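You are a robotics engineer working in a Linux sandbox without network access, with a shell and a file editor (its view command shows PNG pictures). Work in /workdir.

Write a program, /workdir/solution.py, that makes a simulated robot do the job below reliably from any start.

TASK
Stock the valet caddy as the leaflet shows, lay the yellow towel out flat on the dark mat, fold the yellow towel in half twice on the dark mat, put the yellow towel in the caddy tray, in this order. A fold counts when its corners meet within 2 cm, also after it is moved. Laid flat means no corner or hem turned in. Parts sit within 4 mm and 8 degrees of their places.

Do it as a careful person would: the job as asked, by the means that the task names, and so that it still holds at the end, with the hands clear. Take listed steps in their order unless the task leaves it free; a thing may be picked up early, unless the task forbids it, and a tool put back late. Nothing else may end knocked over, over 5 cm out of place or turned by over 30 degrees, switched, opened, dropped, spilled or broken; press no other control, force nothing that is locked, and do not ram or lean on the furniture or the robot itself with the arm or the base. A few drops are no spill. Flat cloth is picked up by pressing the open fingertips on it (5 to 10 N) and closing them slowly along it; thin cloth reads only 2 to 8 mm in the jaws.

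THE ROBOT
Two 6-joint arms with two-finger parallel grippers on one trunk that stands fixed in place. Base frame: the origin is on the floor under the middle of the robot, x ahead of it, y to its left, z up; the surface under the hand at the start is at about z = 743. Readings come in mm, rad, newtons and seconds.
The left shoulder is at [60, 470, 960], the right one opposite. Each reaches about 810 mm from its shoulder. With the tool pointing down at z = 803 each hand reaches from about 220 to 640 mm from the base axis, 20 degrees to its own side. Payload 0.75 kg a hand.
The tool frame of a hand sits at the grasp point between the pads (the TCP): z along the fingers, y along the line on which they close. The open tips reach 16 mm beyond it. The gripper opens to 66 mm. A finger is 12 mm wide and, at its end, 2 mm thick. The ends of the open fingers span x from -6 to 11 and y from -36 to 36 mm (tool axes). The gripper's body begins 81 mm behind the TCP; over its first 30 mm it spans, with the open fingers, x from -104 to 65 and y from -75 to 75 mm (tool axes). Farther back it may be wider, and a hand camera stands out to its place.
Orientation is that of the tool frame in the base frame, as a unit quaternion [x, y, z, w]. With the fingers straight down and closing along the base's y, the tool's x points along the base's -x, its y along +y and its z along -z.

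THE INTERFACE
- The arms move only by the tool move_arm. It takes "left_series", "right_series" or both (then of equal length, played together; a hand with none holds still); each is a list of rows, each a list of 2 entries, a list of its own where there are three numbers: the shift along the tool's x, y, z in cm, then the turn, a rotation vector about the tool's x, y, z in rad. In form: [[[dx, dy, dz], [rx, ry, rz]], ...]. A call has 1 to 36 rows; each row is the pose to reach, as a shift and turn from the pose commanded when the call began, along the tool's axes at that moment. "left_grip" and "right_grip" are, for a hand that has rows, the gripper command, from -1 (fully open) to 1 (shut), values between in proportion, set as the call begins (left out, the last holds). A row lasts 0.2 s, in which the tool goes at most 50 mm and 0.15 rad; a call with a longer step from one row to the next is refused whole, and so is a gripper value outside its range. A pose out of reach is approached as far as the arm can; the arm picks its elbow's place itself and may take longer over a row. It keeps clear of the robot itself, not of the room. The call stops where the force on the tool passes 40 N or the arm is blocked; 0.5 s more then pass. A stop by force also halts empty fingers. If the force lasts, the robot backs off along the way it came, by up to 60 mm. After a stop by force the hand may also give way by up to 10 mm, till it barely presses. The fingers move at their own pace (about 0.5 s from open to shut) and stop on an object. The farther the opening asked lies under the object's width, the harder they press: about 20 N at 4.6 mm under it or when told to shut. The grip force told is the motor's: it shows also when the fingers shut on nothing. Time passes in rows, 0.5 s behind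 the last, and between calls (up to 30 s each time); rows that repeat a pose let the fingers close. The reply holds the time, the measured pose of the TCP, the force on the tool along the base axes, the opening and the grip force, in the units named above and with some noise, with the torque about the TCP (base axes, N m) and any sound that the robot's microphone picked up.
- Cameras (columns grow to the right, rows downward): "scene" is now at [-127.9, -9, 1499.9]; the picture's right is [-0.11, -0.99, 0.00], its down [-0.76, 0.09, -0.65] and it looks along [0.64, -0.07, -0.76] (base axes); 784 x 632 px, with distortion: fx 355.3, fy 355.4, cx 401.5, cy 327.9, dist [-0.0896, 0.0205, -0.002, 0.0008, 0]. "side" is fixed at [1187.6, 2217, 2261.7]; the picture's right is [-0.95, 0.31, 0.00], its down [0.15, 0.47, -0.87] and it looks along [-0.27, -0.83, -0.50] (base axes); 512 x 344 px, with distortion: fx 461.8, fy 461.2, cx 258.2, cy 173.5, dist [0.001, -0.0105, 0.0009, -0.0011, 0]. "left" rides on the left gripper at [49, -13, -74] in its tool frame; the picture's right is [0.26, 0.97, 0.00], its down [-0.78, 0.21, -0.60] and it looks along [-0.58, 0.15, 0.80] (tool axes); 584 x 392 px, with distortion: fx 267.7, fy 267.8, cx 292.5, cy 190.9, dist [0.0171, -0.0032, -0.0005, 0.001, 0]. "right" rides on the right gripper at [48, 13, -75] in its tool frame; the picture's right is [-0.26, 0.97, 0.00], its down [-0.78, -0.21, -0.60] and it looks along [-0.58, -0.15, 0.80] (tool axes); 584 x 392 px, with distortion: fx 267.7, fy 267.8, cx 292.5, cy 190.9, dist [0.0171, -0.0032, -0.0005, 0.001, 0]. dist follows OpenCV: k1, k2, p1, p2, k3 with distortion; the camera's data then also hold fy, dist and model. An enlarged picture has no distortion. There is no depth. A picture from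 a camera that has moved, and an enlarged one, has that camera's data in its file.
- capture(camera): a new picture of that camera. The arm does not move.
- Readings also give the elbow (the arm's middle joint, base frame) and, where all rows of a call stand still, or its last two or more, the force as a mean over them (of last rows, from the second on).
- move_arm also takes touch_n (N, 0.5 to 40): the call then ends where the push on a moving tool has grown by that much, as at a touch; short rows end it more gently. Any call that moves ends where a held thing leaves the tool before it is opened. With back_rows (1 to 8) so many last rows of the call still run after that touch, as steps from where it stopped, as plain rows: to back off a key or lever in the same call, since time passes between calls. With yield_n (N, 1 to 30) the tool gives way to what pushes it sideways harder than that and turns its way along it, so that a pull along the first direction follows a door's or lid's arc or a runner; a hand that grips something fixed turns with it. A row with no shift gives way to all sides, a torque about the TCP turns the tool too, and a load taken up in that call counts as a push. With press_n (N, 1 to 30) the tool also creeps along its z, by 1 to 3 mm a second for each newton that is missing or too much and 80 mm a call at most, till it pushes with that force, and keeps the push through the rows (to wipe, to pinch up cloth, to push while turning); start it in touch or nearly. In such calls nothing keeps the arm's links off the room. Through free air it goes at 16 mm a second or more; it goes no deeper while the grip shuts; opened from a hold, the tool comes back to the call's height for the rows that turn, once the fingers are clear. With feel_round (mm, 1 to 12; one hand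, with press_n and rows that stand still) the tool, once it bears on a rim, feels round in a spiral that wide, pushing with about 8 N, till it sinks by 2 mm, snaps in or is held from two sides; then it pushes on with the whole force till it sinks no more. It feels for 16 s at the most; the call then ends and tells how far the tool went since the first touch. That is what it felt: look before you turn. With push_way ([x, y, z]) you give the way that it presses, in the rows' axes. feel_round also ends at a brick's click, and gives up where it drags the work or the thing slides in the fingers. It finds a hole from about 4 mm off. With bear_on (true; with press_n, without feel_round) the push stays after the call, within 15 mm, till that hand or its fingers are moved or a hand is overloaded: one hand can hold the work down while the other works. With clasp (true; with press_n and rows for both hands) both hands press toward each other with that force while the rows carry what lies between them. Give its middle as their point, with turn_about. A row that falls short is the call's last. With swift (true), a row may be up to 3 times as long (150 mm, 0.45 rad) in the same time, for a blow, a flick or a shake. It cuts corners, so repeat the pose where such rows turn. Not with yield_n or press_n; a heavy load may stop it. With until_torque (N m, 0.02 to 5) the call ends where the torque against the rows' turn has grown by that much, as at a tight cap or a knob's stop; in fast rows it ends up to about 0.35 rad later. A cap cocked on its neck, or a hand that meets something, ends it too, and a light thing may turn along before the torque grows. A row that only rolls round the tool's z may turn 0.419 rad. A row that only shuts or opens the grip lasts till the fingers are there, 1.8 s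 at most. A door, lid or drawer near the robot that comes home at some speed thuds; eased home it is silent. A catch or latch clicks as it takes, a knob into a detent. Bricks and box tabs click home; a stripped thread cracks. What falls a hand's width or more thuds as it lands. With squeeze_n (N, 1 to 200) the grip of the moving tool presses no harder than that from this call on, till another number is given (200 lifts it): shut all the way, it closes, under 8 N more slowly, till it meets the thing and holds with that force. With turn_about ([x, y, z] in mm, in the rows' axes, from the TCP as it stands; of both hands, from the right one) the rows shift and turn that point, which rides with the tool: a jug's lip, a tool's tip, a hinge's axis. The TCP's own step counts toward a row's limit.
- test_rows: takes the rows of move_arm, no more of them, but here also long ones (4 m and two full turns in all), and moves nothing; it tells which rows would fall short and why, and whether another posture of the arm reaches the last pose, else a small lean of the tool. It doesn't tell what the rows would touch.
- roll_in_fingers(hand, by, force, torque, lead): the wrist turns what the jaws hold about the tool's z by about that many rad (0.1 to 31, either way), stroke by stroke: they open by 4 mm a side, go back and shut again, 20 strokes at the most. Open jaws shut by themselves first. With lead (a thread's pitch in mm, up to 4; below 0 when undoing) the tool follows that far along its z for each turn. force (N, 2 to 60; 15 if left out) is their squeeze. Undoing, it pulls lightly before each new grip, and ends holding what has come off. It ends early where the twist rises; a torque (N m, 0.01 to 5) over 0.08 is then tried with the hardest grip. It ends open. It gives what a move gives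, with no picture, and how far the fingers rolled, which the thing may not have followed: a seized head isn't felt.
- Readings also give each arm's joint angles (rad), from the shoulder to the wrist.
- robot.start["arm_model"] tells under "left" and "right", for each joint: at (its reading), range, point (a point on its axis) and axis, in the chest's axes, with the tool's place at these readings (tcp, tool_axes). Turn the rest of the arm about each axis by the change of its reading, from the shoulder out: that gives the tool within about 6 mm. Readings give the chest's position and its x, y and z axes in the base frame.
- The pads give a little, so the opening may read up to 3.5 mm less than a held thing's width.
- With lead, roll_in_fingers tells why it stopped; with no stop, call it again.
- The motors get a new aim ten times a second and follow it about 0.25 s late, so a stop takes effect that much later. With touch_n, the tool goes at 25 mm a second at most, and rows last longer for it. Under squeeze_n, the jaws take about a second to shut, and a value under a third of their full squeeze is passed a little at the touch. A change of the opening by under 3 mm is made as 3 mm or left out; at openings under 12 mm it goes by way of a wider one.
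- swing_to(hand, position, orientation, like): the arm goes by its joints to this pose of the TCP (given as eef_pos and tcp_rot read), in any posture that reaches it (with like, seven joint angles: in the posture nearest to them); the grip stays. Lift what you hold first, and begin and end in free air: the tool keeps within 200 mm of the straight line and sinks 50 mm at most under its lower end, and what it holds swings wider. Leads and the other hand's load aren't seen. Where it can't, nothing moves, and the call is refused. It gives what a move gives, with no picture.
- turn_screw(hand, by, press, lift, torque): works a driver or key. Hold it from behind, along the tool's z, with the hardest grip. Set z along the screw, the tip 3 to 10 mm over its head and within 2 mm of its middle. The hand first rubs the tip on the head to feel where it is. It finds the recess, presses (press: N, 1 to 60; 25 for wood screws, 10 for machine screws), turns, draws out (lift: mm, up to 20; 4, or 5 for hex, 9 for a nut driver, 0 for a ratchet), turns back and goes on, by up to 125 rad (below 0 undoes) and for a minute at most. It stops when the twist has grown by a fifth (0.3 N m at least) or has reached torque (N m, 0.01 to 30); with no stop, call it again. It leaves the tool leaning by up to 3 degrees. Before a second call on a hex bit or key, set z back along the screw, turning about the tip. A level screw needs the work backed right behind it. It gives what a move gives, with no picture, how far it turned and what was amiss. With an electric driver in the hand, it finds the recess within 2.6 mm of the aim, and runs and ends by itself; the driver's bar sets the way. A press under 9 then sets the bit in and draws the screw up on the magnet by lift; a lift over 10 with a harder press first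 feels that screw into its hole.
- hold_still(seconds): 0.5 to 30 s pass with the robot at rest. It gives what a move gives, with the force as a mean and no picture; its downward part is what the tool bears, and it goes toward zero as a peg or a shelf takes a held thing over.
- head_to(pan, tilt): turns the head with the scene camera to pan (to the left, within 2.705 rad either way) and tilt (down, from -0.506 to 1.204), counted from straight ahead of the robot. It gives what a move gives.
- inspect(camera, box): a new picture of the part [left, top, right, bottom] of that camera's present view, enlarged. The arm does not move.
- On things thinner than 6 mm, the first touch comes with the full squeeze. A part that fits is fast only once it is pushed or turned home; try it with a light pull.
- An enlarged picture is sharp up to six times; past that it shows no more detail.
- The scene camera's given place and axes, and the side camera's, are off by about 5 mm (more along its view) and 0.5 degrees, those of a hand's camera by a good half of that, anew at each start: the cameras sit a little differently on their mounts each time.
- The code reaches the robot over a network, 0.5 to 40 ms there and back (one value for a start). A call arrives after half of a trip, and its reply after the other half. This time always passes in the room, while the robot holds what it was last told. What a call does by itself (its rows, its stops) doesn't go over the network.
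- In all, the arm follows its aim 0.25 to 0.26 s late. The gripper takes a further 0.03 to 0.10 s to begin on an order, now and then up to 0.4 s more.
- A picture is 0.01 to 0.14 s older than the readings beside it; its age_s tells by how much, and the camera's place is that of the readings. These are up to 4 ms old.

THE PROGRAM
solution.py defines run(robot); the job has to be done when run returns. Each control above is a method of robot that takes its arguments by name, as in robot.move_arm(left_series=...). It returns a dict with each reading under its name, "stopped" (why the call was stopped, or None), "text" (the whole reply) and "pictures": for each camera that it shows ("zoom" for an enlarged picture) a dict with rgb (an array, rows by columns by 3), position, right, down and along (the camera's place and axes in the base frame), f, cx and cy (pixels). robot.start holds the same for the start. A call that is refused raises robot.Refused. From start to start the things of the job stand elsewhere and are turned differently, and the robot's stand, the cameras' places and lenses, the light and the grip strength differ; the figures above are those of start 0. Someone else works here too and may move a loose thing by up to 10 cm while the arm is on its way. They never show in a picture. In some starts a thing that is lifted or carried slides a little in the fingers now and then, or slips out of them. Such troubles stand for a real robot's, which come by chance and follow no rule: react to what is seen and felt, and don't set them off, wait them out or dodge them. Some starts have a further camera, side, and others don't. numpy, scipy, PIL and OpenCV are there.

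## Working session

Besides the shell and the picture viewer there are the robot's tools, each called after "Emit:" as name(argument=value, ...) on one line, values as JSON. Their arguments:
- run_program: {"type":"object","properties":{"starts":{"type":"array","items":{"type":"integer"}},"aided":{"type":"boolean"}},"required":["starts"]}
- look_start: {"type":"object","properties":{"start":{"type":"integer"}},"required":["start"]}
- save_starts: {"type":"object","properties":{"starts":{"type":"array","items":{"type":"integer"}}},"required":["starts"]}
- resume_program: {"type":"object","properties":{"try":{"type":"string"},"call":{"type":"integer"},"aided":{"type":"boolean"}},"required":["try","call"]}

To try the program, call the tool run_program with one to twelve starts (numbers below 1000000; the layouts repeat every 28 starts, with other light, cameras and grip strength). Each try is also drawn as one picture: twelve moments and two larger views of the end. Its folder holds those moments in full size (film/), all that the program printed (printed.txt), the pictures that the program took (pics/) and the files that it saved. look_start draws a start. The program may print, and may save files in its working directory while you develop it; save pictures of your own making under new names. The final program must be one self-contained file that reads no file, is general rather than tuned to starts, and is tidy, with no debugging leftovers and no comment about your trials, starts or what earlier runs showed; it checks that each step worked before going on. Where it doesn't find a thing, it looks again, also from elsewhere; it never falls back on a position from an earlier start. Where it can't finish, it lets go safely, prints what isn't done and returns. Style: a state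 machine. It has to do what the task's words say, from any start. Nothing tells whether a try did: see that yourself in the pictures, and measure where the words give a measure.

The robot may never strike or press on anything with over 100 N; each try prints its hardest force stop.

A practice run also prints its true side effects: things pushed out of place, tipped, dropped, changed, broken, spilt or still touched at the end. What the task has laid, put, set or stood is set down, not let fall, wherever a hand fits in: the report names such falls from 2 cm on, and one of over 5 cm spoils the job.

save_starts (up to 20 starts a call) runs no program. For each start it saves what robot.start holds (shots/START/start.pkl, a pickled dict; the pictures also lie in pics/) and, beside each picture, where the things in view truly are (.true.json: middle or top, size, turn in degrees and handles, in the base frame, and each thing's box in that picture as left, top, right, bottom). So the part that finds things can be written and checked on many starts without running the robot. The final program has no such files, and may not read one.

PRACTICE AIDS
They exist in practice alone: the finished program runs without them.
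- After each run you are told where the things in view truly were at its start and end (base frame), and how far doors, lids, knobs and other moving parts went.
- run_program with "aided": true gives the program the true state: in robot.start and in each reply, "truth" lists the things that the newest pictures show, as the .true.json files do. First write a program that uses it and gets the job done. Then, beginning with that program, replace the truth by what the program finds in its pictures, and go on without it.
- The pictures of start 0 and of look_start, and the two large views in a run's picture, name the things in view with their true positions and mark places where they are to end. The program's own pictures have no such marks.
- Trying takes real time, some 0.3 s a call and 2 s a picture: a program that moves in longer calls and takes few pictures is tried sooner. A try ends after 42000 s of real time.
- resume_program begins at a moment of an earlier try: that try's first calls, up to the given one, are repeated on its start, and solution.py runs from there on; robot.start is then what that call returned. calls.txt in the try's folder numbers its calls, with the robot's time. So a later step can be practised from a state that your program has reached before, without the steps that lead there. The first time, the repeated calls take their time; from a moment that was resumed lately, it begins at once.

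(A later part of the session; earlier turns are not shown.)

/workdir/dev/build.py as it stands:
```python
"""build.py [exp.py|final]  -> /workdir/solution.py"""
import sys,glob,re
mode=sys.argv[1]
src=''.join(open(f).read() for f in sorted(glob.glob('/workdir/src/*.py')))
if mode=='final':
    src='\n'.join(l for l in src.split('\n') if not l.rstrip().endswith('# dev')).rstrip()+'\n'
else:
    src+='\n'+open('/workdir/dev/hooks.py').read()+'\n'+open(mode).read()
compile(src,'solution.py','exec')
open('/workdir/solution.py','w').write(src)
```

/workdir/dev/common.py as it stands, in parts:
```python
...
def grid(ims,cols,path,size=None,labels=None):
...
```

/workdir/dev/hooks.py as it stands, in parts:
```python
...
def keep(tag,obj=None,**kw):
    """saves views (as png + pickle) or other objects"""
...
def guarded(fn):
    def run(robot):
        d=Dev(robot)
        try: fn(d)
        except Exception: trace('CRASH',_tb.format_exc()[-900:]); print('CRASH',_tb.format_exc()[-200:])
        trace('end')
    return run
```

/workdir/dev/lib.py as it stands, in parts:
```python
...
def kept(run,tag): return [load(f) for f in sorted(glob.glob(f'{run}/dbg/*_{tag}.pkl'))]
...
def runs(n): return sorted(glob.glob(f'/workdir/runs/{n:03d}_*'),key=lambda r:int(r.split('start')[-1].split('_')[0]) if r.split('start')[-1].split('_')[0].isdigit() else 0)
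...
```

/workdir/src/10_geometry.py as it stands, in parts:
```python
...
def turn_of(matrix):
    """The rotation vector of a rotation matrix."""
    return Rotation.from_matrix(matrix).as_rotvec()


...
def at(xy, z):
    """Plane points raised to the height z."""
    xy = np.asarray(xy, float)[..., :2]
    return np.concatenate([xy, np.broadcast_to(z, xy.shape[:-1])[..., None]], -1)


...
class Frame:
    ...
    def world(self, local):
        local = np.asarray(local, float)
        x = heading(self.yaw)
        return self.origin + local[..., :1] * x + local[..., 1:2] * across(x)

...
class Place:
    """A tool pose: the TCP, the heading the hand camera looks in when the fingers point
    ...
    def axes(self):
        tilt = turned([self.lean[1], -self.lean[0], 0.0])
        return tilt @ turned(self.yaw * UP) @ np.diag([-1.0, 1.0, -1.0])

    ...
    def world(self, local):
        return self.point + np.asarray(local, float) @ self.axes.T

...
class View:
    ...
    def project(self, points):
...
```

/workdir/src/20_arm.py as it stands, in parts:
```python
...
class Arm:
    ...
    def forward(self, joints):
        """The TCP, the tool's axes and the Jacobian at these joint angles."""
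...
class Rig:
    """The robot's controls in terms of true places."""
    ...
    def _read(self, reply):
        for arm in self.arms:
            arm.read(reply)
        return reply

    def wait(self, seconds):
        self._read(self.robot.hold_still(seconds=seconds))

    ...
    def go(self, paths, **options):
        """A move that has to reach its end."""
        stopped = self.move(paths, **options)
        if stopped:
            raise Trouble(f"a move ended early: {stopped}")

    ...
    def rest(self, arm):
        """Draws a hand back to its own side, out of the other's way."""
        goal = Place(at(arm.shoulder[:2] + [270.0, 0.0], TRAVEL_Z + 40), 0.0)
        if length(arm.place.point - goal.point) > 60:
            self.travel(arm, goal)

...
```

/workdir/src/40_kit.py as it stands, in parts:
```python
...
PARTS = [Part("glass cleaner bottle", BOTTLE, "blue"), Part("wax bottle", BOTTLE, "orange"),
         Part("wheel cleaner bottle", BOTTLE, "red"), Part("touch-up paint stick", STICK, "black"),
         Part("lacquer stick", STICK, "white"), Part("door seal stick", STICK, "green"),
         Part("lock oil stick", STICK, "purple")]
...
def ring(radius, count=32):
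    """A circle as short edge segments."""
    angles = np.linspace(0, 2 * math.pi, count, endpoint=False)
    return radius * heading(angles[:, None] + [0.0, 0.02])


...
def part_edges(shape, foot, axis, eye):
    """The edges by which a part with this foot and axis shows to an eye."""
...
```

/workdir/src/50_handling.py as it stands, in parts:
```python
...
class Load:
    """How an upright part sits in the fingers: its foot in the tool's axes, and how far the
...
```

```bash
cd /workdir; cat > exp/e3.py <<'E'
def main(robot):
    rig=Rig(robot); L,R=rig.arms; out=[]
    for a in rig.arms: rig.rest(a)
    for r in (380,560):
        rig.go({a:Place(np.array([60+r,a.side*470,900.]),0.) for a in rig.arms}); rig.wait(2)
        q0={a:a.joints+a.lag for a in rig.arms}; cur=dict(q0)
        def to(d,rows=1):
            kw={}
            for a in rig.arms:
                P,A,_=a.forward(cur[a]); P2,A2,_=a.forward(q0[a]+d); cur[a]=q0[a]+d
                kw[a.name+'_series']=[[(A.T@(P2-P)/10).tolist(),turn_of(A.T@A2).tolist()]]*rows
            rep=rig._read(robot.move_arm(**kw)); out.append((r,rep['time'],d,[a.joints-q0[a] for a in rig.arms]))
        def hold():
            rep=rig._read(robot.hold_still(seconds=.5)); out.append((r,rep['time'],out[-1][2],[a.joints-q0[a] for a in rig.arms]))
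        amp=np.array([15,45,30,15,20,15])/1000
        for s in (1,0,-1,0):
            to(amp*s)
            for k in range(8): hold()
        for s in np.r_[np.linspace(0,1,9),np.linspace(1,-1,17),np.linspace(-1,0,9)]: to(amp*s)
    keep('out',None,out=np.array([np.r_[r,t,d,q[0],q[1]] for r,t,d,q in out]))
run=guarded(main)
E
python3 dev/build.py exp/e3.py
```

```text
(no output)
```

Emit:
run_program(starts=[3])

```text
start 3: the program ran to its end; ended at 134 s after 148 calls; force stops 0; side effects: none; picture: runs/014_start3/film.png
truly, at the start (base frame, mm): valet caddy middle [388.0, -419.0, 760.0], turned -96.0 degrees; glass cleaner bottle middle [223.0, 265.0, 800.0], turned 141.0 degrees; wax bottle middle [310.0, 257.0, 800.0], turned -130.0 degrees; wheel cleaner bottle middle [218.0, 481.0, 800.0], turned -55.0 degrees; touch-up paint stick middle [288.0, 331.0, 782.0], turned -143.0 degrees; lacquer stick middle [192.0, 346.0, 782.0], turned 170.0 degrees; door seal stick middle [320.0, 520.0, 782.0], turned -83.0 degrees; lock oil stick middle [383.0, 431.0, 782.0], turned 105.0 degrees; yellow towel middle [491.0, 307.0, 760.0], its own corners [[504.0, 342.0, 741.0], [582.0, 278.0, 774.0], [580.0, 320.0, 769.0], [343.0, 269.0, 742.0]], 28% lying open; dark mat top [385.0, -10.0, 743.0], turned -90.0 degrees; caddy tray top [329.0, -413.0, 744.0], turned -96.0 degrees
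truly, at the end (base frame, mm): valet caddy middle [388.0, -419.0, 760.0], turned -96.0 degrees; glass cleaner bottle middle [223.0, 265.0, 800.0], turned 141.0 degrees; wax bottle middle [310.0, 257.0, 800.0], turned -130.0 degrees; wheel cleaner bottle middle [218.0, 481.0, 800.0], turned -55.0 degrees; touch-up paint stick middle [288.0, 331.0, 782.0], turned -143.0 degrees; lacquer stick middle [192.0, 346.0, 782.0], turned 170.0 degrees; door seal stick middle [320.0, 520.0, 782.0], turned -83.0 degrees; lock oil stick middle [383.0, 431.0, 782.0], turned 105.0 degrees; yellow towel middle [491.0, 307.0, 760.0], its own corners [[504.0, 342.0, 741.0], [582.0, 278.0, 774.0], [580.0, 320.0, 769.0], [343.0, 269.0, 742.0]], 28% lying open; dark mat top [385.0, -10.0, 743.0], turned -90.0 degrees; caddy tray top [329.0, -413.0, 744.0], turned -96.0 degrees; valet leaflet middle [777.0, -117.0, 873.0], turned -90.0 degrees
```

```bash
cd /workdir/dev; cat > plot.py <<'E'
import numpy as np,cv2
def plot(curves,size=(520,260),title=''):
    im=np.full((size[1],size[0],3),255,np.uint8); X=np.concatenate([c[0] for c in curves]); Y=np.concatenate([c[1] for c in curves])
    x0,x1,y0,y1=X.min(),X.max(),Y.min(),Y.max()
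    for c,col in zip(curves,[(0,0,0),(255,0,0),(0,0,255),(0,160,0),(200,0,200),(0,160,160)]*9):
        P=np.c_[10+(c[0]-x0)/(x1-x0+1e-9)*(size[0]-20),size[1]-10-(c[1]-y0)/(y1-y0+1e-9)*(size[1]-30)].astype(np.int32)
        cv2.polylines(im,[P],False,col,1,cv2.LINE_AA)
        for p in P: cv2.circle(im,tuple(map(int,p)),1,col,-1)
    cv2.putText(im,f'{title} x {x0:.0f}..{x1:.0f} y {y0:.1f}..{y1:.1f}',(5,12),0,.45,(0,0,0),1,cv2.LINE_AA); return im
E
cat > v2.py <<'E'
from lib import *
from plot import plot
o=kept(runs(14)[0],'out')[0]['out']
grid([plot([(o[:,1],o[:,k+j]*1000) for k in(2,8,14)],(800,290),str(j)) for j in range(6)],2,'/workdir/view/a.png')
E
python3 v2.py
```

```text
(no output)
```

View /workdir/view/a.png

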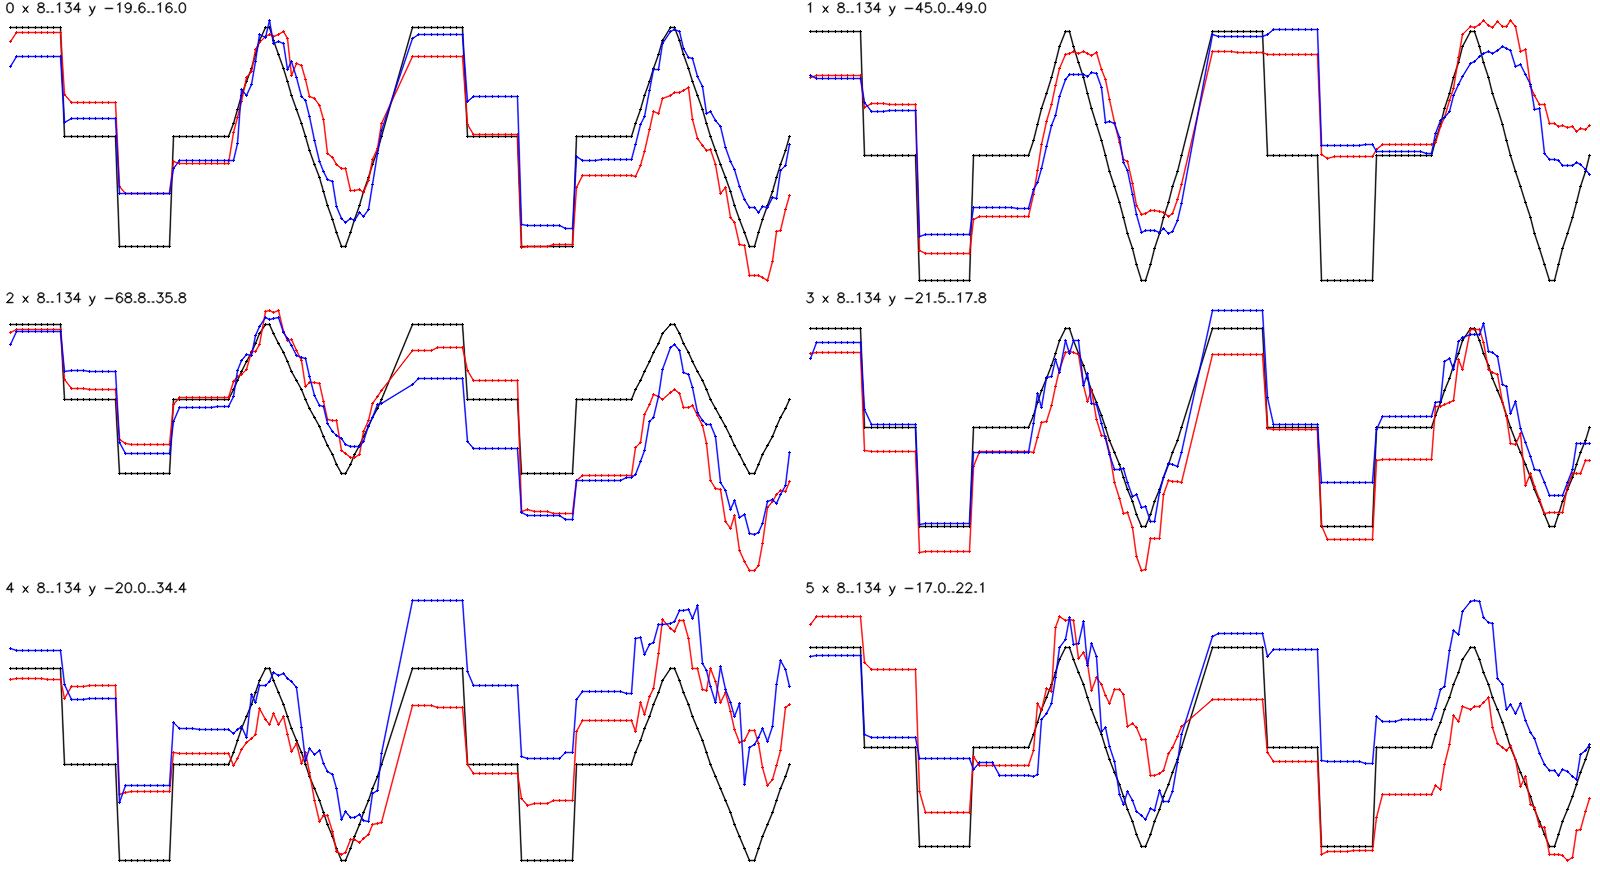

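```bash
cd /workdir/dev; cat > v2.py <<'E'
from lib import *
ims=[]
for r in runs(13):
    for k in kept(r,'over')[:2]+kept(r,'held')[-1:]:
        v=k['obj']; p=[q for q in PARTS if q.name==k['part']][0]; ld=Load(p.shape,np.array(k['load'][0]),k['load'][1]); t=k['tool']
        im=cv2.resize(v.rgb,None,fx=2,fy=2)
        for u in v.project(part_edges(p.shape,t.world(ld.foot),t.axes@ld.axis,v.origin)[:,0]): cv2.circle(im,(int(u[0]*2+1),int(u[1]*2+1)),1,(0,255,0),-1)
        if 'hole' in k:
            for u in v.project(at(k['hole']+ring(23)[:,0],780.)): cv2.circle(im,(int(u[0]*2+1),int(u[1]*2+1)),1,(255,255,0),-1)
        ims.append(im[:600,280:900])
grid(ims[:6],3,'/workdir/view/a.png',size=(520,503))
E
python3 v2.py; grep -v -e shares -e settle ../runs/013_start5/log.txt | sed 's/stopped in row.*got//' | cut -c1-150 | tail -n 22
```

```text
[203 305s 454r] caddy contrast 1.14
[203 305s 454r] caddy [[-1.26,-0.05],-0.00]
[204 306s 454r]   grip gap 59.00 pitch 0.00 roll -0.00
[206 309s 459r] black seen 0.39 [-26.8,0.2,0.0] truth [-31.5,-0.0]
[210 314s 464r] down  [-1.2,-0.5,34.3] [2.09,0.38]
[212 315s 467r]    ! move_arm stopped in row 1 (right hand): the force on the tool passed its limit at 55 N (the readings are from after the stop); th
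[212 315s 467r] CRASH Traceback (most recent call last):
  File "solution.py", line 1009, in run
    try: fn(d)
         ~~^^^
  File "solution.py", line 1080, in main
    load,yaw=take(rig,R,part,put,[load],[])
             ~~~~^^^^^^^^^^^^^^^^^^^^^^^^^^
  File "solution.py", line 1037, in take
    ~~~~~~~~~~^^^^^^^^^^^^^^^^^^^^^^^^^^^^^^
    self.go({arm: goal})
    ~~~~~~~^^^^^^^^^^^^^
  File "solution.py", line 436, in go
    raise Trouble(f"a move ended early: {stopped}")
<run_path>.Trouble: a move ended early: stopped in row 1 (right hand): the force on the tool passed its limit at 55 N (the readings are from after the

[212 315s 467r] end
```

View /workdir/view/a.png

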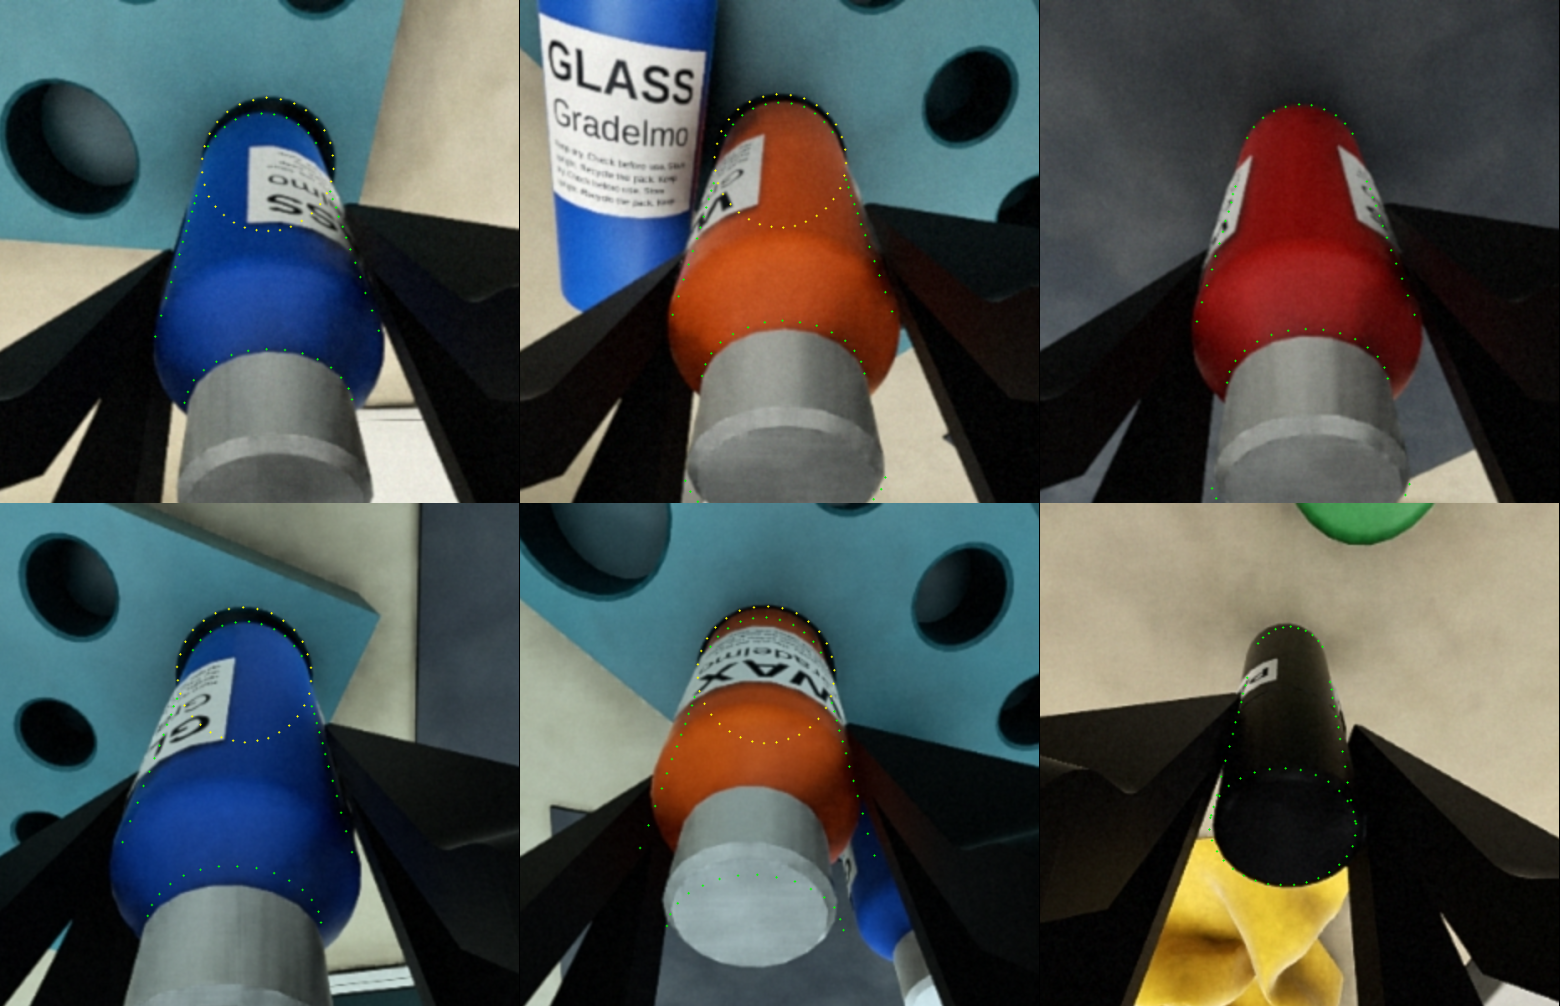

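```bash
cd /workdir; cat > exp/e3.py <<'E'
def main(robot):
    rig=Rig(robot); L,R=rig.arms; out=[]
    for a in rig.arms: rig.rest(a)
    rig.go({a:Place(np.array([500,a.side*470,900.]),0.) for a in rig.arms}); rig.wait(2)
    q0={a:a.joints for a in rig.arms}
    def do(row,n=1):
        rep=rig._read(robot.move_arm(left_series=[row]*n,right_series=[row]*n)); out.append(np.r_[rep['time'],L.joints-q0[L],R.joints-q0[R]])
    for k in range(20): do([[0,0,0],[0,0,0]])
    for k in range(6): do([[0,0,0],[0,0,0]],15)
    for k in range(30): do([[0,0.03,0],[0,0,0.002]])
    for k in range(20): do([[0,0,0.1],[0,0,0]])
    keep('out',None,out=np.array(out))
run=guarded(main)
E
python3 dev/build.py exp/e3.py
```

```text
(no output)
```

Emit:
run_program(starts=[3])

```text
start 3: the program ran to its end; ended at 79 s after 80 calls; force stops 0; side effects: none; picture: runs/015_start3/film.png
truly, at the start (base frame, mm): valet caddy middle [388.0, -419.0, 760.0], turned -96.0 degrees; glass cleaner bottle middle [223.0, 265.0, 800.0], turned 141.0 degrees; wax bottle middle [310.0, 257.0, 800.0], turned -130.0 degrees; wheel cleaner bottle middle [218.0, 481.0, 800.0], turned -55.0 degrees; touch-up paint stick middle [288.0, 331.0, 782.0], turned -143.0 degrees; lacquer stick middle [192.0, 346.0, 782.0], turned 170.0 degrees; door seal stick middle [320.0, 520.0, 782.0], turned -83.0 degrees; lock oil stick middle [383.0, 431.0, 782.0], turned 105.0 degrees; yellow towel middle [491.0, 307.0, 760.0], its own corners [[504.0, 342.0, 741.0], [582.0, 278.0, 774.0], [580.0, 320.0, 769.0], [343.0, 269.0, 742.0]], 28% lying open; dark mat top [385.0, -10.0, 743.0], turned -90.0 degrees; caddy tray top [329.0, -413.0, 744.0], turned -96.0 degrees
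truly, at the end (base frame, mm): valet caddy middle [388.0, -419.0, 760.0], turned -96.0 degrees; glass cleaner bottle middle [223.0, 265.0, 800.0], turned 141.0 degrees; wax bottle middle [310.0, 257.0, 800.0], turned -130.0 degrees; wheel cleaner bottle middle [218.0, 481.0, 800.0], turned -55.0 degrees; touch-up paint stick middle [288.0, 331.0, 782.0], turned -143.0 degrees; lacquer stick middle [192.0, 346.0, 782.0], turned 170.0 degrees; door seal stick middle [320.0, 520.0, 782.0], turned -83.0 degrees; lock oil stick middle [383.0, 431.0, 782.0], turned 105.0 degrees; yellow towel middle [491.0, 307.0, 760.0], its own corners [[504.0, 342.0, 741.0], [582.0, 278.0, 774.0], [580.0, 320.0, 769.0], [343.0, 269.0, 742.0]], 28% lying open; dark mat top [385.0, -10.0, 743.0], turned -90.0 degrees; caddy tray top [329.0, -413.0, 744.0], turned -96.0 degrees; valet leaflet middle [777.0, -117.0, 873.0], turned -90.0 degrees
```

```bash
cd /workdir/dev; cat > v2.py <<'E'
from lib import *
from plot import plot
o=kept(runs(15)[0],'out')[0]['out']
grid([plot([(o[:,0],o[:,k+j]*1000) for k in(1,7)],(500,220),str(j)) for j in range(6)],3,'/workdir/view/a.png')
E
python3 v2.py
```

```text
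(no output)
```

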